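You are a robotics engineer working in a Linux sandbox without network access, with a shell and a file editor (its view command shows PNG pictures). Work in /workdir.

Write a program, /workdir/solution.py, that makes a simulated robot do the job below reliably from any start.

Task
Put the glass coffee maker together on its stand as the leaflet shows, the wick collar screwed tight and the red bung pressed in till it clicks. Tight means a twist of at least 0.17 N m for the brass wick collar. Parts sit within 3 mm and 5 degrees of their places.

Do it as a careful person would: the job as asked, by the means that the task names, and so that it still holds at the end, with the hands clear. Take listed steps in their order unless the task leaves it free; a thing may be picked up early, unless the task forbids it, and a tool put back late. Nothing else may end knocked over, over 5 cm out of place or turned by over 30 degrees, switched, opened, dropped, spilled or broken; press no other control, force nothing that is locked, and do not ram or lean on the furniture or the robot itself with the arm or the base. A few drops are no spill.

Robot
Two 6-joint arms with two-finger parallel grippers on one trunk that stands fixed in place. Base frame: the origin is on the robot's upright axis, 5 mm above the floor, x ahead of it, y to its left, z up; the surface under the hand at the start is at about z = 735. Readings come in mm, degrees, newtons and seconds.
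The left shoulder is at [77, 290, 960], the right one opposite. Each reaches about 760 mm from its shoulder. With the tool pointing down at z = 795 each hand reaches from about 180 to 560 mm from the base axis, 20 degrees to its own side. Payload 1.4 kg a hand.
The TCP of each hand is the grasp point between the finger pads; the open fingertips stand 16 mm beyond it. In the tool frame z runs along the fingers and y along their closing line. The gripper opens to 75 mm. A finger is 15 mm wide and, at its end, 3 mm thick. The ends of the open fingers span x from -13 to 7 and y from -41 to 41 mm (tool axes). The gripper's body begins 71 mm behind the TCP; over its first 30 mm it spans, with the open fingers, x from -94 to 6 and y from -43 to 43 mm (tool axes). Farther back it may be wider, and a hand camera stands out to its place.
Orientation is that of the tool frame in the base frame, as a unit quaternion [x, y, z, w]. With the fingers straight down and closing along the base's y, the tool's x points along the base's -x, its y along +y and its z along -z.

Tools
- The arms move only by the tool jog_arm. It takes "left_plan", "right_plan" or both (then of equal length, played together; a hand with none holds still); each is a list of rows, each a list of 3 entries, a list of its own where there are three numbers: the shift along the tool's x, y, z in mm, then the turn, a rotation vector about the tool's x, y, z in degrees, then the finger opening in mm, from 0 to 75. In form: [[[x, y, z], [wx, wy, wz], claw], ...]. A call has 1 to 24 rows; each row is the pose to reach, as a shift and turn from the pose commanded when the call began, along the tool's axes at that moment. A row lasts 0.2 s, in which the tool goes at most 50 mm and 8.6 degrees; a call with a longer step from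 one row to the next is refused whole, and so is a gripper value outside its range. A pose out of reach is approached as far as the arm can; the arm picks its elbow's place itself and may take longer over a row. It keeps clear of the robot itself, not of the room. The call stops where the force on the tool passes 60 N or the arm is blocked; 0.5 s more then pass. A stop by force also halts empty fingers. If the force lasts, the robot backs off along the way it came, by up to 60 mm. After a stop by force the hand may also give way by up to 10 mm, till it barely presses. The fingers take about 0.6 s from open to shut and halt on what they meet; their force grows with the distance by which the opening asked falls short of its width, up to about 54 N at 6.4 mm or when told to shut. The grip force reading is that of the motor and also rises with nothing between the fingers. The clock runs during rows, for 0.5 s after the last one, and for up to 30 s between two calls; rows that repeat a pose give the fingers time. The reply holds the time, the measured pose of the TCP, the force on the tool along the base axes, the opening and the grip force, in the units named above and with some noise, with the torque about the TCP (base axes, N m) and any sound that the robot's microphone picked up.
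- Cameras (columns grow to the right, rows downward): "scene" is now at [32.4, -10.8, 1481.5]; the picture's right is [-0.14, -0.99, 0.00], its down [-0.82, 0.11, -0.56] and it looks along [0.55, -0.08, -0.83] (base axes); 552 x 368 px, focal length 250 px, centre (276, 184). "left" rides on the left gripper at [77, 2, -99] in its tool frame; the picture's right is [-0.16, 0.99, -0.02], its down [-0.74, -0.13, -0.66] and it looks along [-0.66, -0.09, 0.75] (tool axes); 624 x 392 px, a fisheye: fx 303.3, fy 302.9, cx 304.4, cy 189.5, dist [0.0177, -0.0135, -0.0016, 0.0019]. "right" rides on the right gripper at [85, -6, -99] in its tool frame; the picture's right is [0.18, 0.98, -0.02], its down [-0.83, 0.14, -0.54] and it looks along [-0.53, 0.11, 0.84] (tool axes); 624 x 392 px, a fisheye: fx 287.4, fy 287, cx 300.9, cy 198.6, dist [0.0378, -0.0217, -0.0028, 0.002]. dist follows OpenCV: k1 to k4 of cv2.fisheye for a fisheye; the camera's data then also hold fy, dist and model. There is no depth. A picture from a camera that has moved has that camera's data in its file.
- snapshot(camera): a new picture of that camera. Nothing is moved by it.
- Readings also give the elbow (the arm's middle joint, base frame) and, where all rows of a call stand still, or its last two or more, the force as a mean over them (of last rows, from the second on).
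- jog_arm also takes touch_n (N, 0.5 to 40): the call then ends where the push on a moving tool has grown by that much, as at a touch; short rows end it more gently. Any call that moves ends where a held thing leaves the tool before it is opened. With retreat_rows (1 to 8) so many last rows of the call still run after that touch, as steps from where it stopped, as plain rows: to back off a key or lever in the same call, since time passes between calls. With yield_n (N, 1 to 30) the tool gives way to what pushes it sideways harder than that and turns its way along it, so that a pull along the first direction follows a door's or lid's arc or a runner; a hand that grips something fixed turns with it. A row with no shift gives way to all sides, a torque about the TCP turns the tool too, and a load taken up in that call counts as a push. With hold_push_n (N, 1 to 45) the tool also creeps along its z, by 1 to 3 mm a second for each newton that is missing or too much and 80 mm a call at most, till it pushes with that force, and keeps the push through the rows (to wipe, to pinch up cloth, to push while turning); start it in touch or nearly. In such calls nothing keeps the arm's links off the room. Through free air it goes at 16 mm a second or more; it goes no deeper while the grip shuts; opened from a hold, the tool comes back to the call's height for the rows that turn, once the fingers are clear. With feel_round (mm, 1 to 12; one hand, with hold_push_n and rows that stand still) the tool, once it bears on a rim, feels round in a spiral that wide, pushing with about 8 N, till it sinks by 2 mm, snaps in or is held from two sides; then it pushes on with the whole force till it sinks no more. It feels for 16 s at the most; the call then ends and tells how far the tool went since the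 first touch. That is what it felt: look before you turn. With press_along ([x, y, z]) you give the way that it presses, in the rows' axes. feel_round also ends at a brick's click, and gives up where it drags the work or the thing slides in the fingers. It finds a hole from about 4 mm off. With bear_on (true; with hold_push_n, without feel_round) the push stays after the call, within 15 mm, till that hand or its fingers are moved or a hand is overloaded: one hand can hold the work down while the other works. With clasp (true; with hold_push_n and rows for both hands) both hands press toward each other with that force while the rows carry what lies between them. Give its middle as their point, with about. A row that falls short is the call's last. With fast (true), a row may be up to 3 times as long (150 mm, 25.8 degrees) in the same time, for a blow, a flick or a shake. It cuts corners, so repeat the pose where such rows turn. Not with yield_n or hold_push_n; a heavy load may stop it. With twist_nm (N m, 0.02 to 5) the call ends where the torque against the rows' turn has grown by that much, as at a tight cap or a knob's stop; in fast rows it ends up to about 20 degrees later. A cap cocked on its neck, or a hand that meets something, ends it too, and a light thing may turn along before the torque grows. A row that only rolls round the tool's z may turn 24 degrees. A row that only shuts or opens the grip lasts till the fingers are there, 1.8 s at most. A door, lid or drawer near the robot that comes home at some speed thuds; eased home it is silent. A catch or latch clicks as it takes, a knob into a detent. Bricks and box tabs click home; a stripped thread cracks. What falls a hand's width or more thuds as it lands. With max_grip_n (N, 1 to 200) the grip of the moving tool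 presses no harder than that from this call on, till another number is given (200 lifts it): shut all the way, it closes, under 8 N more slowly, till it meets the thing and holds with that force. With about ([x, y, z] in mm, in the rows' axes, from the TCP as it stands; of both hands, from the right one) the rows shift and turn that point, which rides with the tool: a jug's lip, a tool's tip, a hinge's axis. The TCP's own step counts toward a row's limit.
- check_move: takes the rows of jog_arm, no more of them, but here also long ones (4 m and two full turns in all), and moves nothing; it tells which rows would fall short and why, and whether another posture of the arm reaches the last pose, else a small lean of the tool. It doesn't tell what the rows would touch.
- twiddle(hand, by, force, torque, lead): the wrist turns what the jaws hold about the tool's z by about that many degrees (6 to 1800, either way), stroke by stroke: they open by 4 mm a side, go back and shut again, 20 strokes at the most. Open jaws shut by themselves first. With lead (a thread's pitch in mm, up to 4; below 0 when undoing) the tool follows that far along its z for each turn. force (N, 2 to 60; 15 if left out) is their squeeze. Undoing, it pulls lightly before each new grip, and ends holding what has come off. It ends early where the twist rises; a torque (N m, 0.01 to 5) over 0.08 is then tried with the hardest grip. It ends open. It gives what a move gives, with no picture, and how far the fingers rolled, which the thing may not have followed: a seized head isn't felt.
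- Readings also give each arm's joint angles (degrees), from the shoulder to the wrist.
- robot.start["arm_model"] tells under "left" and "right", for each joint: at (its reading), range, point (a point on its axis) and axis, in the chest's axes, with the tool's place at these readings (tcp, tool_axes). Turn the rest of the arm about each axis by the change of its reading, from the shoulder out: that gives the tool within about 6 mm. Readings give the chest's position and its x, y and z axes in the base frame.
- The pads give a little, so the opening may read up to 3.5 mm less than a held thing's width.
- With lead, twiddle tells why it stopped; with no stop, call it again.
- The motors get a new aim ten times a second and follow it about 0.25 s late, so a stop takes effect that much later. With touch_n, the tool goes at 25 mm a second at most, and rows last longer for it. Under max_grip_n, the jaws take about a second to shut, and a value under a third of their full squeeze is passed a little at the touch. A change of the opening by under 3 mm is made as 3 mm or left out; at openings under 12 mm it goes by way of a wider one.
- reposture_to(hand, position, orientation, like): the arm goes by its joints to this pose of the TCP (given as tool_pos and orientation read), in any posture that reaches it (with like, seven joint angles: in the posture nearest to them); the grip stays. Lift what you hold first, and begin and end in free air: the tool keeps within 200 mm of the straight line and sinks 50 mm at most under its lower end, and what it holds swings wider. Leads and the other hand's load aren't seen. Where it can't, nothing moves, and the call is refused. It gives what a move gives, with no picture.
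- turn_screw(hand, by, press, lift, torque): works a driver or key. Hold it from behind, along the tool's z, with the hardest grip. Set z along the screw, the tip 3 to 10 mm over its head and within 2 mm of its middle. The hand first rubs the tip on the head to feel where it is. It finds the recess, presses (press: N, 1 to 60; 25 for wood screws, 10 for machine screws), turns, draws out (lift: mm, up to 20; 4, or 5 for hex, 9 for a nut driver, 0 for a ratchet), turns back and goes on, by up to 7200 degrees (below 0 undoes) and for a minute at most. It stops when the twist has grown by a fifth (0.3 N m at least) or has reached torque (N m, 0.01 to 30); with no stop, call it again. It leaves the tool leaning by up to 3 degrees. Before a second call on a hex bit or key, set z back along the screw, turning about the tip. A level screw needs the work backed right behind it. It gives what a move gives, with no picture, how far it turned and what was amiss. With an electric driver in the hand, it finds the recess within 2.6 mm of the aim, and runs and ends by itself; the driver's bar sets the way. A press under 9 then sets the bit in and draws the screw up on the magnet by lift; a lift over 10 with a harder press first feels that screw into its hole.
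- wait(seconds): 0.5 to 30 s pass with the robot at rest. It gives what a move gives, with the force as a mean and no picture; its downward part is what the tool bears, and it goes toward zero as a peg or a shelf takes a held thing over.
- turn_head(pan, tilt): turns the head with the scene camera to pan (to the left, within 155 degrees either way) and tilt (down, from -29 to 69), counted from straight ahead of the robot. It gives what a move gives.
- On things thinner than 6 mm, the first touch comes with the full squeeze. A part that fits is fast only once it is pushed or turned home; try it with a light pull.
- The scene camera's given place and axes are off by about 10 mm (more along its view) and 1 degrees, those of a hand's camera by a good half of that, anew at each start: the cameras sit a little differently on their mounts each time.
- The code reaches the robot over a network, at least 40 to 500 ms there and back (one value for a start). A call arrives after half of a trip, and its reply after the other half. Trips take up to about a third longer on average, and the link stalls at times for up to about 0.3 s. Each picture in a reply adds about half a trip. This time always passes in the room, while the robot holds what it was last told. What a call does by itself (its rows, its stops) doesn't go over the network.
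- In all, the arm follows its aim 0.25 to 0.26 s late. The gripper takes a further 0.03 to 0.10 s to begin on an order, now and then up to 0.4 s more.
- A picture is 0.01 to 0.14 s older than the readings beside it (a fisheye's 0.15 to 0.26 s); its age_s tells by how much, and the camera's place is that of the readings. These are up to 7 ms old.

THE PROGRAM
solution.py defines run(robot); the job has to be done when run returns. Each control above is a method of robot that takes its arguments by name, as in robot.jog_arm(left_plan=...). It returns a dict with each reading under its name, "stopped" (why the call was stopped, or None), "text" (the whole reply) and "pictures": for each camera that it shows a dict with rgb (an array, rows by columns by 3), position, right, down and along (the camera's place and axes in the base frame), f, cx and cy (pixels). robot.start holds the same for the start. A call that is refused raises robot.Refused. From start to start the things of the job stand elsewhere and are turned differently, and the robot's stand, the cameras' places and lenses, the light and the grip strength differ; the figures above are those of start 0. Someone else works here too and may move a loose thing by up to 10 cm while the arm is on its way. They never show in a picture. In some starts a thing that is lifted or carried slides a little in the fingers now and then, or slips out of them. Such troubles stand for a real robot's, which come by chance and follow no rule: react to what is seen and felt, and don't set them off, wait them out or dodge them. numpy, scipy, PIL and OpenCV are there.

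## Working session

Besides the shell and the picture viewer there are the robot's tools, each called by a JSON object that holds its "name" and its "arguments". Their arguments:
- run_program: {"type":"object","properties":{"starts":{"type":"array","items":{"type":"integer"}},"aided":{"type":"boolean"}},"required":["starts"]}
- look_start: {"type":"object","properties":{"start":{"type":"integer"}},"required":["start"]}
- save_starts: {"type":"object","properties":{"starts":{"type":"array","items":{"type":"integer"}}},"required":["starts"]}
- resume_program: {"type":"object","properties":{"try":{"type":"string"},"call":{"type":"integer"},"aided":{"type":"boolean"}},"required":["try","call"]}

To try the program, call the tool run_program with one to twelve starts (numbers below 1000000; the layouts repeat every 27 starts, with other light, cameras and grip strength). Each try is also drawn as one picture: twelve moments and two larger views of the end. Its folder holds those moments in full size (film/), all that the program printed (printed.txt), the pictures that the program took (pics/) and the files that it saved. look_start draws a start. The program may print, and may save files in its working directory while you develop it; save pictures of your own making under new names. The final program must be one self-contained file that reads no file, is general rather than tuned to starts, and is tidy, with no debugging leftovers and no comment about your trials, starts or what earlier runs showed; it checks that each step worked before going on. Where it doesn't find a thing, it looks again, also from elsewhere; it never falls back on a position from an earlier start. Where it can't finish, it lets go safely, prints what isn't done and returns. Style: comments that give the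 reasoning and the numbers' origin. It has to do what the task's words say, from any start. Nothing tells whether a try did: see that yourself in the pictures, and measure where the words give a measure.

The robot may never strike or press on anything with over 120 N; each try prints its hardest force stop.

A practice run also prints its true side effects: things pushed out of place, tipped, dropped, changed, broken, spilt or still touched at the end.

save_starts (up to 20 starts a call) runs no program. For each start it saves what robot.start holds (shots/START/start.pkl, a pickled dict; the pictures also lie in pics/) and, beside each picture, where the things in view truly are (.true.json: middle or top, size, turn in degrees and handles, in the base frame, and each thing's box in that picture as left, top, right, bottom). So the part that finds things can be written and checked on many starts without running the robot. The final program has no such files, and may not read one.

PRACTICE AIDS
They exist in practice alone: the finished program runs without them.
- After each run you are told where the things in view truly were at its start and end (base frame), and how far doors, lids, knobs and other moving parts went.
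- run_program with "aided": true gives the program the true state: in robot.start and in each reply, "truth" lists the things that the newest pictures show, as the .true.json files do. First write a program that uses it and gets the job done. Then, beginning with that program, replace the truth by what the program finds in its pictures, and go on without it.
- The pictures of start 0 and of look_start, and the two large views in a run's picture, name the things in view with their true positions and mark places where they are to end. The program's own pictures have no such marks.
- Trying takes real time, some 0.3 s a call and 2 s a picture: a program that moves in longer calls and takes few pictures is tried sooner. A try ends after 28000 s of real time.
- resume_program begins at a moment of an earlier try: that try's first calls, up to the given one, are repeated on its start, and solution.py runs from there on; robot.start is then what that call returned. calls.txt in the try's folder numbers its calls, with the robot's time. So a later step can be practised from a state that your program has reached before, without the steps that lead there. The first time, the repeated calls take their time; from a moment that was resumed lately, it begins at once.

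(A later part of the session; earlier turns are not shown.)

```bash
cd /workdir && cat src/50_fit.py src/55_search.py src/60_world.py
```

```text
# ---------------------------------------------------- fitting shapes to edges

# Brightness and two colour differences of the smoothed picture; colour counts for more, because
# shading and reflections change it less.
CHANNELS = np.array([[0.33, 0.34, 0.33], [1.0, -1.0, 0.0], [0.5, 0.5, -1.0]], np.float32)
FAINT_EDGE = 0.012    # change per pixel in these channels that stands clear of the cameras' grain


def visible_edges(view, shape, T, others=()):
    """The shape's edge points that the view can see at pose T, with their tangents (shape's axes)."""
    eye = apply(inverse(T), view.T[:3, 3])
    points, tangents = shape.edges(eye, max(1.0, np.linalg.norm(eye - [0, 0, shape.height / 2]) / 130))
    seen = view.sees(apply(T, points))
    points, tangents = points[seen], tangents[seen]
    sight = points[:, None] + np.r_[1.5:40:1.5, 40:200:4][:, None] * unit(eye - points)[:, None]
    seen = shape.distance(sight).min(1, initial=1) > -0.45
    sight = apply(T, sight)
    for other, place in others:
        seen &= other.distance(apply(inverse(place), sight)).min(1, initial=1) > 0.3
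    for hand in HANDS:
        if hand != view.name and np.linalg.norm(view.hands[hand][:3, 3] - T[:3, 3]) < 350:
            seen &= ~in_gripper(apply(inverse(view.hands[hand]), sight), view.widths[hand], 1.5).any(1)
    return points[seen], tangents[seen]


def edge_profiles(view, points, tangents, reach):
    """Edge strength across each point, in half pixels out to the reach, and how the point's
    distance across its edge changes per mm that it moves (base axes)."""
    q = apply(inverse(view.T), points)
    J = view.lens.jacobian(q) @ view.T[:3, :3].T
    along = unit((J @ tangents[..., None])[..., 0])
    across = along[:, ::-1] * [1, -1]
    line = view.lens.project(q)[:, None] + np.arange(-reach - 0.5, reach + 0.6, 0.5)[:, None] * across[:, None]
    colour = sum(sample(view.smooth, line + k * along[:, None]) for k in (-1, 0, 1)) @ CHANNELS.T / 3
    return np.linalg.norm(colour[:, 2:] - colour[:, :-2], axis=-1), (across[:, None] @ J)[:, 0]


def moved(T, step, pivot):
    """T after a shift and a turn about a point, both in its own axes."""
    R = turn(step[3:])
    return T @ pose(step[:3] + pivot - R @ pivot, R)


Fit = namedtuple("Fit", "T share count")    # a pose, the share of the edge points found in place, the number in view


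def fit_shape(shape, start, spread, sightings, pivot=(0, 0, 0)):
    """Fit a pose to the edges in one or more views.

    spread is how far the start may be off: shifts and turns (about pivot) in the shape's axes, zero
    for what is known. A sighting is (view, frame, others): the pose is sought in that frame, such
    as the hand that holds the part, and others are the (shape, pose) pairs that may hide it.
    """
    pivot, spread = np.asarray(pivot, float), np.maximum(np.asarray(spread, float), 1e-4)
    random = np.random.default_rng(0)

    def measure(state, edges, reach):
        profiles, rows = [], []
        for (view, frame, _), (points, tangents) in zip(sightings, edges):
            if len(points):
                T = frame @ moved(start, state, pivot)
                strength, gradient = edge_profiles(view, apply(T, points), tangents @ T[:3, :3].T, reach)
                gradient = gradient @ (frame @ start)[:3, :3]
                profiles.append(strength)
                rows.append(np.c_[gradient, np.radians(np.cross((points - pivot) @ turn(state[3:]).T, gradient))])
        return np.vstack(profiles), np.vstack(rows)

    def find_edges(state):
        edges = [visible_edges(view, shape, frame @ moved(start, state, pivot), others) for view, frame, others in sightings]
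        return edges if sum(len(points) for points, _ in edges) >= 12 else None

    state = np.zeros(6)
    # Search: score a cloud of poses by the edges that they would lie on, and narrow it round the best.
    for scale in (1.0, 0.4):
        edges = find_edges(state)
        if edges is None:
            return Fit(start, 0.0, 0)
        reach = 40 if scale == 1 else 20
        profiles, J = measure(state, edges, reach)
        if len(J) > 500:
            chosen = random.choice(len(J), 500, replace=False)
            profiles, J = profiles[chosen], J[chosen]
        ridges = np.maximum(profiles - 0.7 * ndimage.uniform_filter1d(profiles, 9), 0)
        ridges = ridges / (ridges + FAINT_EDGE)
        cloud = random.normal(size=(2500, 6)) * spread * scale
        cloud[0] = 0
        for blur, jitter in ((3.0, 0.3), (2.0, 0.15), (1.2, 0.07), (0.8, 0.03), (0.8, 0.0)):
            index = np.clip(2 * (cloud @ J.T + reach) + 0.5, 0, 4 * reach).astype(int)
            score = ndimage.gaussian_filter1d(ridges, blur)[np.arange(len(J)), index].mean(1)
            best = cloud[np.argsort(0.002 * (((state + cloud) / spread) ** 2).sum(1) - score)[:40]]
            cloud = np.vstack([best, np.repeat(best, 15, 0) + random.normal(size=(600, 6)) * spread * scale * jitter])
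        state = state + best[0]
    # Polish: least squares on the nearest edges, with strays weighted down.
    edges = find_edges(state) or edges
    for tolerance in (1.0, 0.7, 0.5, 0.5):
        profiles, J = measure(state, edges, 2)
        place, height = peak(profiles)
        miss = 0.5 * place - 2
        found = (np.abs(miss) < 1.6) & (height > FAINT_EDGE)
        weight = found * height / (height + 3 * FAINT_EDGE) / (1 + (miss / tolerance) ** 2) ** 2
        information = J.T @ (J * weight[:, None]) + np.diag(spread ** -2)
        state = state + np.linalg.solve(information, J.T @ (weight * miss) - state / spread ** 2)
    fitting = found & (np.abs(miss) < 0.8)
    return Fit(moved(start, state, pivot), float(fitting.mean()), len(fitting))


# ------------------------------------------------------ searching the table

CELL = 2.0    # mm per cell of the maps of the table
# The circles (radius, height) by which each part is first picked out.
MARKS = {"stand": [(37, 84), (30.5, 84)], "collar": [(15, 0), (15, 12.5)], "burner": [(26, 0), (26, 23.2), (10, 38)],
         "bung": [(22, 14.3), (22, 26.7), (8, 26.7)], "lid": [(38, 6.6), (38, 9.6)],
         "globe": [(44.3, 42.5), (21.2, 93), (21.2, 122.3), (17.7, 125)], "funnel": [(36.7, 199), (36.7, 207), (33, 207)],
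         "lamp": [(26, 0), (26, 23.2), (15, 43)]}


class EdgeMaps:
    """The views laid onto level planes. At its own height a level circle is a circle in all of
    them and its edges add up; everything else lands somewhere different for each view."""

    def __init__(self, views, low, high):
        self.views, self.low, self.layers = views, np.array(low, float), {}
        self.coarse = np.ceil((np.array(high) - low) / (8 * CELL)).astype(int)

    def layer(self, height):
        """Mean edge direction per cell as a complex number at twice its angle, so that its sign drops out."""
        if height not in self.layers:
            x, y = self.low[:, None, None] + CELL * (8 * np.indices(self.coarse) + 3.5)
            total, count, size = 0, 0, tuple(8 * self.coarse[::-1])
            for view in self.views:
                local = apply(inverse(view.T), np.dstack([x, y, np.full_like(x, height)]))
                pixels = cv2.resize(view.lens.project(local).astype(np.float32), size)
                seen = cv2.erode(cv2.remap(view.open.astype(np.float32), pixels, None, cv2.INTER_NEAREST), np.ones((3, 3)))
                colour = cv2.transform(sample(view.smooth, pixels), CHANNELS)
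                gradient = cv2.Sobel(colour, -1, 0, 1, scale=0.125) + 1j * cv2.Sobel(colour, -1, 1, 0, scale=0.125)
                doubled = np.einsum("ijk,ijk->ij", gradient, gradient)
                total, count = total + seen * doubled / (np.abs(doubled) + FAINT_EDGE ** 2), count + seen
            self.layers[height] = total / (count + 0.1 * len(self.views))
        return self.layers[height]

    def score(self, name, foot):
        """How well the part's circles show round each cell, from 0 to 1."""
        total = 0
        for radius, height in MARKS[name]:
            offsets = np.arange(-(radius // CELL) - 3, radius // CELL + 4) * CELL
            place = offsets[:, None] + 1j * offsets
            ring = np.exp(-0.5 * ((np.abs(place) - radius) / 1.2) ** 2)
            kernel = ring * np.exp(2j * np.angle(place)) / ring.sum()
            layer = self.layer(3 * round((foot + height) / 3))
            total = total + cv2.filter2D(layer.real, -1, kernel.real) + cv2.filter2D(layer.imag, -1, kernel.imag)
        return total / len(MARKS[name])

    def peaks(self, name, feet, count):
        """The best (score, position) pairs for a part whose foot is at one of these heights."""
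        scores = np.array([self.score(name, foot) for foot in feet])
        best = scores.max(0)
        cells = np.argwhere(best == ndimage.maximum_filter(best, 9))
        cells = cells[np.argsort(-best[tuple(cells.T)])[:count]]
        return [(float(best[i, j]), np.r_[self.low + CELL * np.array([i, j]), feet[scores[:, i, j].argmax()]]) for i, j in cells]


# --------------------------------------------------------- room and planning

class Trouble(Exception):
    """A step that did not work out."""


STRAY = 100.0    # how far someone else may move a loose thing


@lru_cache(maxsize=None)
def gripper_points(width):
    """Points over the fingers and the gripper's body (tool axes)."""
    points = []
    for z in (14.2, 10, 5, 0, -6, -13.5, -21, -30, -38, -47, -57, -66):
        far = np.interp(z, *FINGER_FAR_EDGE)
        for x in np.linspace(far, 6, int((6 - far) / 9) + 2):
            for y in (np.interp(z, *FINGER_SPLAY), np.interp(z, *FINGER_THICKNESS)):
                points += [(x, width / 2 + y, z), (x, -width / 2 - y, z)]
    body = np.stack(np.meshgrid(np.linspace(-94, 6, 9), np.linspace(-44, 44, 8), [-71, -86, -101]), -1).reshape(-1, 3)
    on_surface = (body[:, 2] == -71) | (np.abs(body[:, 1]) == 44) | (np.abs(body[:, 0] + 44) == 50)
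    return np.vstack([points, body[on_surface]])


@lru_cache(maxsize=None)
def gripper_tree(width):
    return cKDTree(gripper_points(width))


def arm_balls(model, T, pivots):
    """Balls (centres, radii) round the camera, its bracket, the wrist and the forearm."""
    camera = model.camera()
    housing = apply(camera, [0, 0, -10])
    hand = [housing] + [(x, housing[1] * x / 70, -110) for x in (15, 30, 45, 60)] + [(-44, 0, -125), (-44, 0, -160)]
    forearm = np.linspace(pivots[3], pivots[2], 6)
    return np.vstack([apply(T, hand), (pivots[3] + pivots[4]) / 2, forearm]), np.array([16] + [8] * 4 + [38] * 3 + [48] * 6)


class World:
    """Where things are believed to be."""

    def __init__(self):
        # Until the table has been seen, everything below this height counts as taken: the tallest
        # part, the funnel in its rack, stands 207 mm above a table at about 735.
        self.table = 960.0
        self.places = {}       # pose of each part that is not in a hand
        self.loose = set()     # the parts that stand free on the table
        self.slots = {}        # the poses of the funnel and the rod in their rack
        self.fixtures = []     # (shape, pose) of the rack, which only has to be kept clear of
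        self.clutter = None    # points seen on other things, such as the leaflet

    def obstacles(self, ignore=()):
        return [(SHAPES[name], T) for name, T in self.places.items() if name not in ignore] + self.fixtures

    def clearance(self, points, radii=0.0, ignore=(), wary=False):
        """Least distance from these balls to anything but the things named; if wary, also to
        wherever a loose part may have been moved."""
        room = np.hypot(points[:, 0], points[:, 1]) - 130    # the trunk
        if "table" not in ignore:
            room = np.minimum(room, points[:, 2] - self.table)
        if self.clutter is not None:    # a thing may reach 30 mm beyond the features on it
            room = np.minimum(room, self.clutter.query(points, distance_upper_bound=150)[0] - 30)
        for name in self.loose if wary else ():
            aside = np.hypot(*(points - self.places[name][:3, 3])[:, :2].T) - SHAPES[name].radius - STRAY
            room = np.minimum(room, np.maximum(aside, points[:, 2] - self.table - SHAPES[name].height))
        least = (room - radii).min()
        for shape, T in self.obstacles(ignore):
            local = apply(inverse(T), points)
            rough = np.maximum(np.hypot(local[:, 0], local[:, 1]) - shape.radius, local[:, 2] - shape.height) - radii
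            near = rough < least
            if near.any():
                least = min(least, (shape.distance(local[near]) - np.broadcast_to(radii, near.shape)[near]).min())
        return float(least)
```

```bash
cd /workdir && cat src/80_sight.py
```

```text
# ------------------------------------------------------------------ looking

# The left hand's poses (x, y, z, yaw, pitch; mirrored for the right) from which the table is first
# seen. They stay above everything, and vary every joint so that its offset shows.
SURVEY = [(300, 470, 1030, -35, 20), (250, 330, 1030, -5, 5), (400, 380, 1030, -35, 20), (380, 300, 1090, -30, 60),
          (330, 230, 1120, -10, 30), (500, 200, 1040, -25, 35), (520, 50, 1070, 10, 55), (400, 100, 1030, 15, 20),
          (330, 0, 1040, -65, 20), (270, 130, 1030, -20, 10), (260, 220, 1030, 25, 12)]
REST = (250, 450, 1020, -10, 25)                 # out of the other arm's way, off the table
TABLE_AREA = ((220, -560), (720, 520))           # all of the table that the hands reach
TABLE_HEIGHTS = np.arange(708, 765, 3)           # 735, give or take the robot's stand and the calibration
# The rack, measured from pictures: the height of each part's foot in it, its posts' radius and
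# height, and their distance.
RACK_FOOT = {"funnel": 15.0, "rod": 17.0}
RACK_POSTS = {"funnel": cylinder(15, 114), "rod": cylinder(12, 45)}
RACK_BOARD, RACK_SPAN = cylinder(40, 17), 90.0
CLEAR_SIGHT = unit([-0.33, 0.0, 0.94])    # the middle of what a hand's camera sees past its fingertips (tool axes)
HAND_ROOM = 110.0                         # the gripper's body and its camera reach this far from the fingertips
GOOD_SHARE, ENOUGH_EDGES = 0.33, 25       # a part in place shows half of its edges or more, a bare table a tenth


def is_good(fit):
    return fit.share >= GOOD_SHARE and fit.count >= ENOUGH_EDGES


def hand_pose(hand, x, y, z, yaw, pitch):
    return pose([x, y * SIDE[hand], z], hand_axes(yaw * SIDE[hand], pitch))


def middle(name, T):
    return apply(T, [0, 0, SHAPES[name].height / 2])


def nearest_views(views, point, count):
    seeing = [view for view in views if view.sees(point[None])[0]]
    return sorted(seeing, key=lambda view: np.linalg.norm(view.T[:3, 3] - point))[:count]


class Sight:
    """Finding the parts, and measuring them with the hands' cameras."""

    def __init__(self, rig):
        self.rig, self.world = rig, rig.world

    def sighting(self, view, name, frame=BASE):
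        held = [(SHAPES[part], view.hands[hand] @ grip) for hand, (part, grip) in view.loads.items() if part != name]
        through = ["funnel"] if name == "rod" else []    # the rod shows well through the glass
        return view, frame, self.world.obstacles([name] + through) + held

    def fit(self, name, start, spread, views):
        return fit_shape(SHAPES[name], start, spread, [self.sighting(view, name) for view in views])

    def rest(self, hand):
        if apart(self.rig.tool(hand), hand_pose(hand, *REST))[0] > 30:
            self.rig.travel(hand, self.rig.solve(hand, hand_pose(hand, *REST)))

    def visit(self, hand, joints):
        """The view from a posture, in a list that is empty if there is no way there."""
        way = self.rig.clearance(hand, joints) > 10 and self.rig.route(hand, joints)
        if not way:
            return []
        self.rig.travel(hand, joints, way)
        return [self.rig.look(hand)]

    # ---- the first look

    def tour(self):
        """Views from all the survey's poses, one arm after the other."""
        views = []
        hands = [hand for hand in HANDS if hand not in self.rig.loads]
        for hand in hands:
            self.rest(hand)
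        for hand in hands:
            for place in SURVEY:
                joints = self.rig.solve(hand, hand_pose(hand, *place), slack=0)
                if joints is not None:
                    views += self.visit(hand, joints)
            self.rest(hand)
        return views

    def survey(self):
        rig = self.rig
        for hand in HANDS:
            start = rig.tool(hand)[:3, 3]
            rig.move(hand, pose([*start[:2], max(start[2], 1020)], hand_axes(0, 20)), pace=25)
        views = self.tour()
        self.find_parts(views, self.calibrate(views))

    def calibrate(self, views):
        """Returns the points of the room that were seen."""
        models = self.rig.models
        mounts = {hand: fit_mount(models[hand], [view for view in views if view.name == hand]) for hand in HANDS}
        for hand in HANDS:
            models[hand].error[CAMERA] = mounts[hand][0]
        for view in views:
            view.place()
            view.mask_gripper()
        points, sightings = adjust_bundle(models, views, mounts)
        if min(sightings.values()) < 150 or min(mount[2] for mount in mounts.values()) < 0.6:
            raise Trouble("the cameras could not be calibrated")
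        return points

    def find_parts(self, views, points):
        world, maps = self.world, EdgeMaps(views, *TABLE_AREA)
        # A part also answers to another's circles, but less well than that one does itself.
        found, names = {}, [name for name in MARKS if name != "lamp"]
        peaks = [(*peak, name) for name in names for peak in maps.peaks(name, TABLE_HEIGHTS, 4)]
        for score, place, name in sorted(peaks, key=lambda peak: -peak[0]):
            if score > 0.25 and name not in found and all(np.linalg.norm(place - other) > 40 for other in found.values()):
                found[name] = place
        if len(found) < len(names):
            raise Trouble("cannot find the " + " and the ".join(set(names) - set(found)))
        found["funnel"][2] += RACK_FOOT["funnel"]
        world.places = {name: pose(place) for name, place in found.items()}

        def best_of(name, starts, spread):
            fits = [self.fit(name, T, spread, nearest_views(views, middle(name, T), 5)) for T in starts]
            world.places[name] = max(fits, key=lambda fit: fit.share * min(fit.count, 100)).T

        def refine(rise):
            for name, T in world.places.items():
                spread = [2, 2, rise, 0, 0, 2 * (name == "stand")]
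                world.places[name] = self.fit(name, T, spread, nearest_views(views, middle(name, T), 10)).T

        best_of("stand", [spun(world.places["stand"], yaw) for yaw in range(0, 360, 15)], [1, 1, 1.5, 0, 0, 6])
        best_of("rod", [pose(found["funnel"] + RACK_SPAN * heading(yaw)) for yaw in range(0, 360, 10)], [6, 6, 2, 0, 0, 0])
        refine(3)
        points = apply(self.level(), points)
        for view in views:
            view.place()
        refine(0.3)
        world.loose = set(world.places) - {"stand", *RACK_POSTS}
        world.slots = {name: world.places[name] for name in RACK_POSTS}
        feet = {name: np.r_[world.places[name][:2, 3], world.table] for name in RACK_POSTS}
        world.fixtures = [(RACK_POSTS[name], pose(foot)) for name, foot in feet.items()]
        world.fixtures += [(RACK_BOARD, pose(foot)) for foot in np.linspace(*feet.values(), 3)]
        # What else stands on the table shows as features in company; a lone one is a false match.
        points = points[(points[:, 2] > world.table + 60) & (np.abs(points[:, :2]).max(1) < 950)]
        points = points[[min(world.clearance(point[None]), *(self.rig.arm_gap(hand, point[None], 40) for hand in HANDS)) > 25
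                         for point in points]]
        points = points[cKDTree(points).query(points, 4)[0][:, 3] < 50]
        world.clutter = cKDTree(points) if len(points) else None

    def level(self):
        """The features leave a common tilt of both arms open; the parts' feet, on a level table, settle it."""
        world = self.world
        feet = np.array([T[:3, 3] - RACK_FOOT.get(name, 0) * UP for name, T in world.places.items()])
        centre = feet.mean(0)
        slope = np.linalg.lstsq(feet[:, :2] - centre[:2], feet[:, 2] - centre[2], rcond=None)[0]
        R = turn(np.degrees([-slope[1], slope[0], 0]))
        change = pose(centre - R @ centre, R)
        for model in self.rig.models.values():
            footing = change @ model.footing()
            model.error[FOOTING] = np.r_[apply(footing, model.points[0]) - model.points[0], turn_of(footing[:3, :3])[:2]]
        world.table = centre[2]
        for name, T in world.places.items():
            world.places[name] = pose([*T[:2, 3], world.table + RACK_FOOT.get(name, 0)], T[:3, :3])
        return change

    # ---- keeping track

    def viewpoints(self, hand, points, count, pitches, distances, through):
        """Postures in which the hand's camera sees the points, and from sides that together tell their depth."""
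        rig, model, centre = self.rig, self.rig.models[hand], points[0]
        other, radial, found = OTHER[hand], bearing(centre - model.base), []
        for yaw, pitch in product(range(-75, 76, 15), pitches):
            R = hand_axes(radial + yaw, pitch)
            for distance in distances:
                eye = centre - distance * R @ CLEAR_SIGHT
                joints = rig.solve(hand, pose(eye - R @ model.camera()[:3, 3], R), slack=5)
                if joints is None or rig.clearance(hand, joints, OPEN, wary=True) < MARGIN + 8:
                    continue
                lines = np.linspace(points, np.broadcast_to(eye, np.shape(points)), 30)[3:].reshape(-1, 3)
                if (rig.arm_gap(other, lines[len(lines) // 4:], 0.0) > 8
                        and self.world.clearance(lines, 0.0, ("table", *through)) > 8):
                    across = np.eye(3) - np.outer(R @ CLEAR_SIGHT, R @ CLEAR_SIGHT)
                    found.append((joints, (across + 0.02 * np.eye(3)) / distance ** 2))
                    break

        def blur(chosen):
            return np.trace(np.linalg.inv(sum(found[n][1] for n in chosen)))

        chosen = list(min(combinations(range(len(found)), min(count, len(found), 2)), key=blur)) if found else []
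        while len(chosen) < min(count, len(found)):
            chosen.append(min(set(range(len(found))) - set(chosen), key=lambda n: blur(chosen + [n])))
        return [found[n][0] for n in chosen]

    def watch(self, hand, points, count=2, pitches=(25, 40, 55, 68), distances=(190, 225, 265, 320), through=()):
        """Views of some points by an empty hand, aimed at the first of them."""
        if self.rig.opening[hand] != OPEN:
            self.rig.grip(hand, OPEN)
        postures = self.viewpoints(hand, points, count, pitches, distances, through)
        postures.sort(key=lambda joints: np.abs(joints - self.rig.motors[hand])[:3].sum())
        return [view for joints in postures for view in self.visit(hand, joints)]

    def confirm(self, name, views):
        """Whether the views show the part about where it is believed to be; if so its place is refined."""
        tilt = 0 if name in self.world.loose or name == "stand" else 1.0
        spread = [2.5, 2.5, 1.5, tilt, tilt, 1.0 * (name == "stand")]
        fit = self.fit(name, self.world.places[name], spread, views)
        if is_good(fit):
            self.world.places[name] = fit.T
        return is_good(fit)

    def check(self, name, hand, views=()):
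        """Make sure of a part's place, in these views or else in new ones by this hand. False if it had moved."""
        if views and self.confirm(name, views):
            return True
        if self.confirm(name, self.watch(hand, [middle(name, self.world.places[name])], through=(name,))):
            return True
        self.search(name)
        return False

    def review(self, hand, point, names):
        """Before a hand goes down among things: check those that may have been moved into its way. False if one had."""
        near = [name for name in sorted(self.world.loose & set(names))
                if np.linalg.norm((self.world.places[name][:3, 3] - point)[:2]) < STRAY + SHAPES[name].radius + HAND_ROOM]
        views = [self.rig.look(hand), self.rig.look(OTHER[hand])] if near else []
        unmoved = all([self.check(name, OTHER[hand], views) for name in near])
        self.rest(OTHER[hand])
        return unmoved

    def search(self, name):
        """Look for a part that is no longer where it was: round that place first, then everywhere."""
        rig, world, shape = self.rig, self.world, SHAPES[name]
        was = world.places.pop(name)
        last, yaw = np.r_[was[:2, 3], world.table], bearing(was[:3, 0])
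        world.loose.discard(name)
        # Until it is found, all the room where it may be is kept clear of.
        world.fixtures.append((cylinder(STRAY + shape.radius, shape.height), pose(last)))
        try:
            for hand in HANDS:
                self.rise(hand, world.table + shape.height + 60)
            hand = min(set(HANDS) - set(rig.loads), key=lambda hand: np.linalg.norm(last - rig.models[hand].base))
            views = self.watch(hand, [last + 140 * UP], 4, (5, 15, 25), (200, 260))
        finally:
            world.fixtures.pop()
        for area in ((last[:2] - 170, last[:2] + 170), TABLE_AREA):
            views += self.tour() if area is TABLE_AREA else []
            for score, place in EdgeMaps(views, *area).peaks(name, [world.table], 5) if views and name in MARKS else ():
                T = spun(pose(place), yaw)
                if score > 0.2 and world.clearance(middle(name, T)[None], ignore=("table",)) > 8:
                    world.places[name] = T
                    world.loose |= {name} - {"stand"}
                    if self.confirm(name, nearest_views(views, middle(name, T), 6)):
                        return
                    del world.places[name]
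                    world.loose.discard(name)
        raise Trouble(f"cannot find the {name} again")

    def rise(self, hand, height):
        """Lift a hand that is lower than this, drawing it in as far as its reach asks."""
        rig, T = self.rig, self.rig.tool(hand)
        back = unit((rig.models[hand].base - T[:3, 3]) * [1, 1, 0])
        targets = [shifted(T, (height - T[2, 3]) * UP + behind * back) for behind in (0, 30, 60, 100)]
        target = next((target for target in targets if rig.solve(hand, target, rig.motors[hand]) is not None), None)
        if T[2, 3] < height and target is not None:
            rig.move(hand, target, pace=15)

    def measure_grip(self, hand):
        """Measure the held part in the hand's own picture: it can slide along the pads and swivel between them."""
        name, grip = self.rig.loads[hand]
        view, pivot = self.rig.look(hand), apply(inverse(grip), [0, 0, 5])
        fits = [fit_shape(SHAPES[name], grip, spread, [self.sighting(view, name, view.hands[hand])], pivot)
                for spread in ([1, 0.4, 1, 0.4, 1, 0], [4, 0.4, 4, 0.5, 7, 0])]
        fit = fits[1] if fits[1].share > fits[0].share + 0.05 else fits[0]
        if is_good(fit):
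            self.rig.loads[hand] = name, fit.T
        return is_good(fit)

    def relate(self, name, start, spread, host, level, views, pivot=(0, 0, 0)):
        """Fit a part in views that also show the top of another, which they are first lined up on.

        What is wrong with a camera's pose moves both parts alike in its picture, and drops out.
        """
        sightings, place = [], self.world.places[host]
        for view in views:
            _, _, others = self.sighting(view, host)
            anchor = fit_shape(Upper(SHAPES[host], level), place, [3, 3, 3, 0, 0, 0], [(view, BASE, others)])
            if is_good(anchor):
                sightings.append(self.sighting(view, name, anchor.T @ inverse(place)))
        return fit_shape(SHAPES[name], start, spread, sightings, pivot) if sightings else Fit(start, 0.0, 0)
```

```bash
cd /workdir && cat src/85_handle.py
```

```text
# ----------------------------------------------------------------- handling

# How each part is held: the height above its foot and the depth along the tool's z at which the
# pads meet it, its width there, the opening for the approach, the squeeze (N; glass gets little),
# the lift that frees it, and the hand's pitches, best first. Steep hands don't reach high or far;
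# flat ones, beyond 50 degrees, have their camera on the table when they take a low part.
Hold = namedtuple("Hold", "height depth width opening squeeze lift pitches")
HOLDS = {
    "collar": Hold(11.0, 8, 30.0, 52, 200, 35, (0, 15, 30, 42)),
    "burner": Hold(14.0, 8, 52.0, 75, 30, 35, (25, 12, 38, 0, 46)),
    "lamp": Hold(40.0, 8, 30.0, 46, 200, 35, (50, 56, 40, 25, 0)),
    "globe": Hold(107.0, 2, 42.4, 68, 30, 35, (50, 40, 58, 66, 74)),
    "bung": Hold(23.5, 8, 43.0, 66, 20, 35, (36, 44, 26, 50, 15)),
    "funnel": Hold(154.0, 2, 73.0, 75, 25, 118, (70, 62, 78, 86)),
    "rod": Hold(91.0, 8, 13.2, 30, 25, 48, (44, 50, 56, 62, 68)),
    "lid": Hold(27.0, 8, 22.0, 46, 25, 35, (44, 50, 36, 25)),
}
# Where each part goes: onto which other, the height of its foot in that one's frame when home,
# how much higher it is when its tip is level with the mouth, and the height above which the other's
# edges belong to that mouth; all of these follow from the shapes. Then the push (N) that beds it
# down, and by how many degrees it leans on arrival, because a flatter hand reaches higher.
Seat = namedtuple("Seat", "host height entry mouth push lean")
SEATS = {
    "collar": Seat("burner", 35.0, 3.0, 20.0, 4, 0),
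    "lamp": Seat("stand", Stand.PLATE_TOP, 0.0, 12.0, 0, 0),
    "globe": Seat("stand", 75.5, 8.5, 74.0, 2, 0),
    "bung": Seat("globe", 110.5, 14.5, 92.0, 12, 0),
    "funnel": Seat("bung", -73.3, 100.0, 14.0, 3, 0),
    "rod": Seat("funnel", 82.5, 109.5, 183.0, 0, 22),
    "lid": Seat("funnel", 185.4, 6.6, 183.0, 1, 8),
}
HOVER = 20.0    # how far above the mouth a part arrives
Plan = namedtuple("Plan", "score hand pitch")


def hosts(name):
    """The parts that bear this one when it is home, from the top down."""
    return (SEATS[name].host, *hosts(SEATS[name].host)) if name in SEATS else ()


def nominal_grip(name, pitch):
    """The part's pose in the tool frame when it is taken as intended."""
    hold, R = HOLDS[name], hand_axes(0, pitch)
    return inverse(pose(hold.height * UP - hold.depth * R[:, 2], R))


def backed(T, distance):
    return shifted(T, -distance * T[:3, 2])


class Berth(namedtuple("Berth", "position rise lean touching hands pitches", defaults=(0, 0, (), HANDS, None))):
    """A place for a part's foot; how high above it the part must be able to come, and its lean there;
    the things that it and the fingers may come near; and the hands and pitches that will do."""

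    def tool(self, grip, yaw, height=0.0):
        """The tool's pose, at that yaw, that has the held part so high above the place."""
        lean = self.lean * max(height, 0) / max(self.rise, 1)
        R = turn([0, 0, yaw]) @ turn([0, -lean, 0]) @ turn([0, 0, -hand_yaw(inverse(grip))])
        return pose(self.position + height * UP, R) @ inverse(grip)


def flat_berth(position, **options):
    """For standing a part on something flat: it comes in along the fingers, to just above it."""
    return Berth(position + 6 * UP, **options)


class Handler:
    """Taking parts, putting them down and fitting them together."""

    def __init__(self, rig, sight):
        self.rig, self.sight, self.world = rig, sight, rig.world

    # ---- planning

    def stance(self, hand, name, grip, berth):
        """Score and yaw of the best heading for a hand to have a part at a berth, or (-inf, None)."""
        rig, best = self.rig, (-np.inf, None)
        radial = bearing(berth.position - rig.models[hand].base)
        for offset in (0, 15, -15, 30, -30, 45, -45, 60, -60):
            T = berth.tool(grip, radial + offset)
            postures = [rig.solve(hand, T)]
            for other in (berth.tool(grip, radial + offset, berth.rise), backed(T, 60)):
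                postures.append(None if postures[-1] is None else rig.solve(hand, other, postures[0]))
            if postures[-1] is None:
                continue
            room = min(rig.clearance(hand, joints, HOLDS[name].opening, ("table", name, *berth.touching)) for joints in postures)
            score = min(room, 20) + min(*map(rig.models[hand].slack, postures), 14) - abs(offset) / 15
            if room > 3 and score > best[0]:
                best = (score, radial + offset)
            if best[0] > 33 - abs(offset) / 15:
                break
        return best

    def source(self, name, T=None):
        """The berth from which a part is taken. If it leans, the spot where the pads meet it counts."""
        T, hold = self.world.places[name] if T is None else T, HOLDS[name]
        on_host = name in SEATS and name != "lamp" and SEATS[name].host in self.world.places and np.linalg.norm(T[:3, 3] - self.home(name)) < 30
        return Berth(apply(T, hold.height * UP) - hold.height * UP, hold.lift, touching=hosts(name) if on_host else ())

    def plan(self, name, source, goal):
        """The best hand and pitch with which to carry a part from one berth to another, or None."""
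        plans = []
        for hand, (rank, pitch) in product(goal.hands, enumerate(goal.pitches or HOLDS[name].pitches)):
            if all(plan.score < 34 - 1.5 * rank for plan in plans):
                grip = nominal_grip(name, pitch)
                score = self.stance(hand, name, grip, source)[0]
                score = min(score, self.stance(hand, name, grip, goal)[0]) if score > -np.inf else score
                plans.append(Plan(score - 1.5 * rank, hand, pitch))
        return max(plans) if max(plans).score > -np.inf else None

    def free_spots(self, name, around):
        """Places on the table with room for a part, the nearest to a point first. They lie among
        the places where parts are found, so that there is surely table under them."""
        spots = np.array([(x, y, self.world.table) for x in range(330, 511, 20) for y in range(-340, 341, 20)])
        room = np.array([self.world.clearance(spot[None] + 10 * UP, ignore=("table", name)) for spot in spots]) - SHAPES[name].radius
        cost = np.linalg.norm((spots - around)[:, :2], axis=1) - 3 * np.minimum(room, 55)
        return [spots[n] for n in np.argsort(cost) if room[n] > 22]

    def stopover(self, name, goal, reaches):
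        """A free place that passes a test and from which some hand can take the part on to the goal."""
        for spot in self.free_spots(name, goal.position * [0.85, 0.7, 1])[::3] if name not in RACK_FOOT else ():
            if reaches(flat_berth(spot)) and self.plan(name, self.source(name, pose(spot)), goal):
                return spot
        raise Trouble(f"no hand can bring the {name} to its place")

    # ---- taking and leaving

    def holder(self, name):
        return next((hand for hand, load in self.rig.loads.items() if load[0] == name), None)

    def close_on(self, hand, name, grip, yaw, backs=(25, 0)):
        """Bring the open fingers round a part and shut them. False if it is not there."""
        rig, hold = self.rig, HOLDS[name]
        # Each look is from nearer and leaves less way to go by dead reckoning.
        for back in backs:
            if not self.sight.confirm(name, [rig.look(hand)]):
                return False
            rig.settle(hand, backed(self.source(name).tool(grip, yaw), back), min(1.2 + back / 10, (hold.opening - hold.width) / 2.5))
        rig.span[hand] = rig.grip(hand, 0, max_grip_n=hold.squeeze)
        if not -4.5 < rig.span[hand] - hold.width < 2:    # the pads give by up to 3.5 mm
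            return False
        grip = inverse(rig.tool(hand)) @ self.world.places.pop(name)
        grip = spun(grip, hand_yaw(inverse(grip)))               # its y along the closing line
        grip[1, 3] -= apply(grip, hold.height * UP)[1]           # the pads have centred it
        rig.loads[hand] = name, grip
        self.world.loose.discard(name)
        return True

    def pick(self, name, plan):
        """Take a part and lift it, unless it or a neighbour turns out to be elsewhere."""
        rig, hold, hand = self.rig, HOLDS[name], plan.hand
        self.sight.rest(OTHER[hand])
        grip, source = nominal_grip(name, plan.pitch), self.source(name)
        yaw = self.stance(hand, name, grip, source)[1]
        if yaw is None:
            return
        rig.travel(hand, rig.solve(hand, backed(source.tool(grip, yaw), 60)))
        rig.grip(hand, hold.opening)
        # Of the loose things only the globe is tall enough to be upset by the hand.
        if not self.sight.review(hand, source.position, {"globe"} - {name}):
            return
        if not self.close_on(hand, name, grip, yaw):
            rig.grip(hand, hold.opening)
            rig.move(hand, backed(source.tool(grip, yaw), 60), pace=8)
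            self.sight.check(name, hand)
            return
        start = rig.tool(hand)
        rig.move(hand, shifted(start, 6 * UP), pace=3)
        rig.move(hand, shifted(start, hold.lift * UP), pace=6)
        self.sight.measure_grip(hand)

    def release(self, hand, opening=None):
        """Let go and back out along the fingers."""
        rig, name = self.rig, self.rig.loads[hand][0]
        rig.relax(hand)
        self.world.places[name] = rig.held(hand)
        del rig.loads[hand]
        rig.grip(hand, opening or HOLDS[name].opening)
        rig.move(hand, backed(rig.tool(hand), 60), pace=8)

    def bring(self, hand, berth):
        """Carry the held part to where it comes in to a berth; returns the hand's yaw there."""
        rig, (name, grip) = self.rig, self.rig.loads[hand]
        self.sight.rest(OTHER[hand])
        yaw = self.stance(hand, name, grip, berth)[1]
        if yaw is None:
            raise Trouble(f"no room to put the {name} down")
        rig.travel(hand, rig.solve(hand, berth.tool(grip, yaw, berth.rise) if berth.rise else backed(berth.tool(grip, yaw), 55)))
        self.sight.measure_grip(hand)
        return yaw

    def set_down(self, hand, berth, yaw):
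        rig, (name, grip) = self.rig, self.rig.loads[hand]
        rig.settle(hand, berth.tool(grip, yaw))
        # The arm is soft: an aim 2.5 mm too low presses with less than a newton.
        rig.move(hand, berth.tool(grip, yaw, -8.5), pace=2.5, free=False)
        self.release(hand)
        self.world.places[name] = pose(np.r_[self.world.places[name][:2, 3], berth.position[2] - 6])

    def put(self, hand, spot):
        """Stand the held part on the table, unless something has been moved near the spot."""
        name = self.rig.loads[hand][0]
        yaw = self.bring(hand, flat_berth(spot))
        if self.sight.review(hand, spot, self.world.loose):
            self.set_down(hand, flat_berth(spot), yaw)
            self.world.loose.add(name)
            self.sight.check(name, hand, [self.rig.look(hand)])

    def fetch(self, name, goal):
        """Get a part into a hand that can take it to the goal, by way of a stopover if none can at once."""
        for _ in range(10):
            hand = self.holder(name)
            if hand:
                grip = self.rig.loads[hand][1]
                pitch = 180 - lean(grip)
                suits = hand in goal.hands and min(abs(pitch - wanted) for wanted in goal.pitches or [pitch]) < 7
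                if suits and self.stance(hand, name, grip, goal)[1] is not None:
                    return hand
                self.put(hand, self.stopover(name, goal, lambda berth: self.stance(hand, name, grip, berth)[1] is not None))
            else:
                for hand in HANDS:
                    self.sight.rest(hand)
                source = self.source(name)
                plan = self.plan(name, source, goal)
                self.pick(name, plan or self.plan(name, source, flat_berth(self.stopover(name, goal, lambda berth: self.plan(name, source, berth)))))
        raise Trouble(f"cannot get hold of the {name}")

    # ---- fitting

    def home(self, name):
        seat = SEATS[name]
        return apply(self.world.places[seat.host], seat.mouth * UP) + (seat.height - seat.mouth) * UP

    def seat_berth(self, name, **options):
        seat = SEATS[name]
        return Berth(self.home(name), seat.entry + HOVER, seat.lean, hosts(name), **options)

    def line_up(self, hand, yaw, views, spread):
        """Hold the part just over the mouth, measured against it with the other hand's camera and its own."""
        rig, name = self.rig, self.rig.loads[hand][0]
        seat, berth = SEATS[name], self.seat_berth(name)
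        sway = 1.0 if SHAPES[name].height > 50 else 0.5
        for attempt in range(4):
            fit = self.sight.relate(name, rig.held(hand), [spread, spread, spread, sway, sway, 0], seat.host, seat.mouth,
                                    views + [rig.look(hand)], HOLDS[name].height / 2 * UP)
            if not is_good(fit):
                raise Trouble(f"cannot see the {name} over the {seat.host}")
            grip = inverse(rig.tool(hand)) @ fit.T
            rig.loads[hand] = name, grip
            if attempt and np.linalg.norm((fit.T[:3, 3] - berth.position)[:2]) < 1.3:
                return
            rig.settle(hand, berth.tool(grip, yaw, seat.entry + 5), 0.8, grip[:3, 3])
            views, spread = [rig.look(OTHER[hand])], 1.0

    def enter(self, hand, yaw):
        """Get the held part's tip into the mouth. What lands on the rim instead holds the soft arm up."""
        rig, name = self.rig, self.rig.loads[hand][0]
        seat, berth = SEATS[name], self.seat_berth(name)
        mouth = berth.position + seat.entry * UP
        rig.settle(hand, berth.tool(rig.loads[hand][1], yaw, seat.entry + 10), 2.5)
        views = self.sight.watch(OTHER[hand], [mouth, mouth + 25 * UP], through=hosts(name))
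        for _ in range(4):
            self.line_up(hand, yaw, views, 3.0)
            inside = max(seat.entry - 7, -1)
            rig.ease(hand, berth.tool(rig.loads[hand][1], yaw, inside), rows=10)
            if (rig.held(hand)[:3, 3] - berth.position)[2] < inside + 4:
                return
            rig.move(hand, shifted(rig.tool(hand), 8 * UP), pace=3)
            views = [rig.look(OTHER[hand])]
        raise Trouble(f"the {name} does not find the way into the {seat.host}")

    def insert(self, hand):
        """Bring the held part to its seat and lower it in."""
        rig, name = self.rig, self.rig.loads[hand][0]
        seat, berth = SEATS[name], self.seat_berth(name)
        yaw = self.bring(hand, berth)
        self.enter(hand, yaw)
        self.sight.rest(OTHER[hand])
        grip = rig.loads[hand][1]
        # The fingers that hold the rod come down on the funnel's rim before the rod is quite home.
        fingers = gripper_points(round(HOLDS[name].opening))
        lowest = next((height for height in range(0, 30) if name != "rod" or
                       self.world.clearance(apply(berth.tool(grip, yaw, height), fingers)) > 2.5), 30)
        for height in sorted({max(seat.entry - depth, lowest) for depth in (20, 55, 110)}, reverse=True):
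            rig.move(hand, berth.tool(grip, yaw, height), pace=3.5, free=False)
            if height == 0:
                self.bear(hand, berth.tool(grip, yaw), seat.push, apply(grip, HOLDS[name].height * UP))
            if (rig.held(hand)[:3, 3] - berth.position)[2] > height + 6:
                rig.move(hand, berth.tool(grip, yaw, berth.rise), pace=4)
                raise Trouble(f"the {name} sticks in the {seat.host}")

    def bear(self, hand, T, push, point):
        """Push down for a moment."""
        for force in (*np.linspace(0, push, int(push / 4) + 2)[1:], 0):
            self.rig.follow(hand, [T], 8, -force * UP, point)

    def is_home(self, name, hand):
        """Whether a part that has been let go sits well within the 3 mm and 5 degrees that are allowed."""
        seat, shape, home = SEATS[name], SHAPES[name], pose(self.home(name))
        mouth, pivot = home[:3, 3] + max(seat.entry, 10) * UP, max(seat.entry, 10) * UP
        self.world.places[name], views = home, [self.rig.look(hand)]
        for watcher in (OTHER[hand], hand, None):
            fit = self.sight.relate(name, home, [2, 2, 2.5, 2, 2, 0], seat.host, seat.mouth, views, pivot)
            if is_good(fit) and np.linalg.norm(middle(name, fit.T) - middle(name, home)) < 2.2 and lean(fit.T) < 3.5:
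                return True
            if watcher:
                views += self.sight.watch(watcher, [mouth], through=(name, *hosts(name)))
        self.world.places[name] = fit.T
        return False
```

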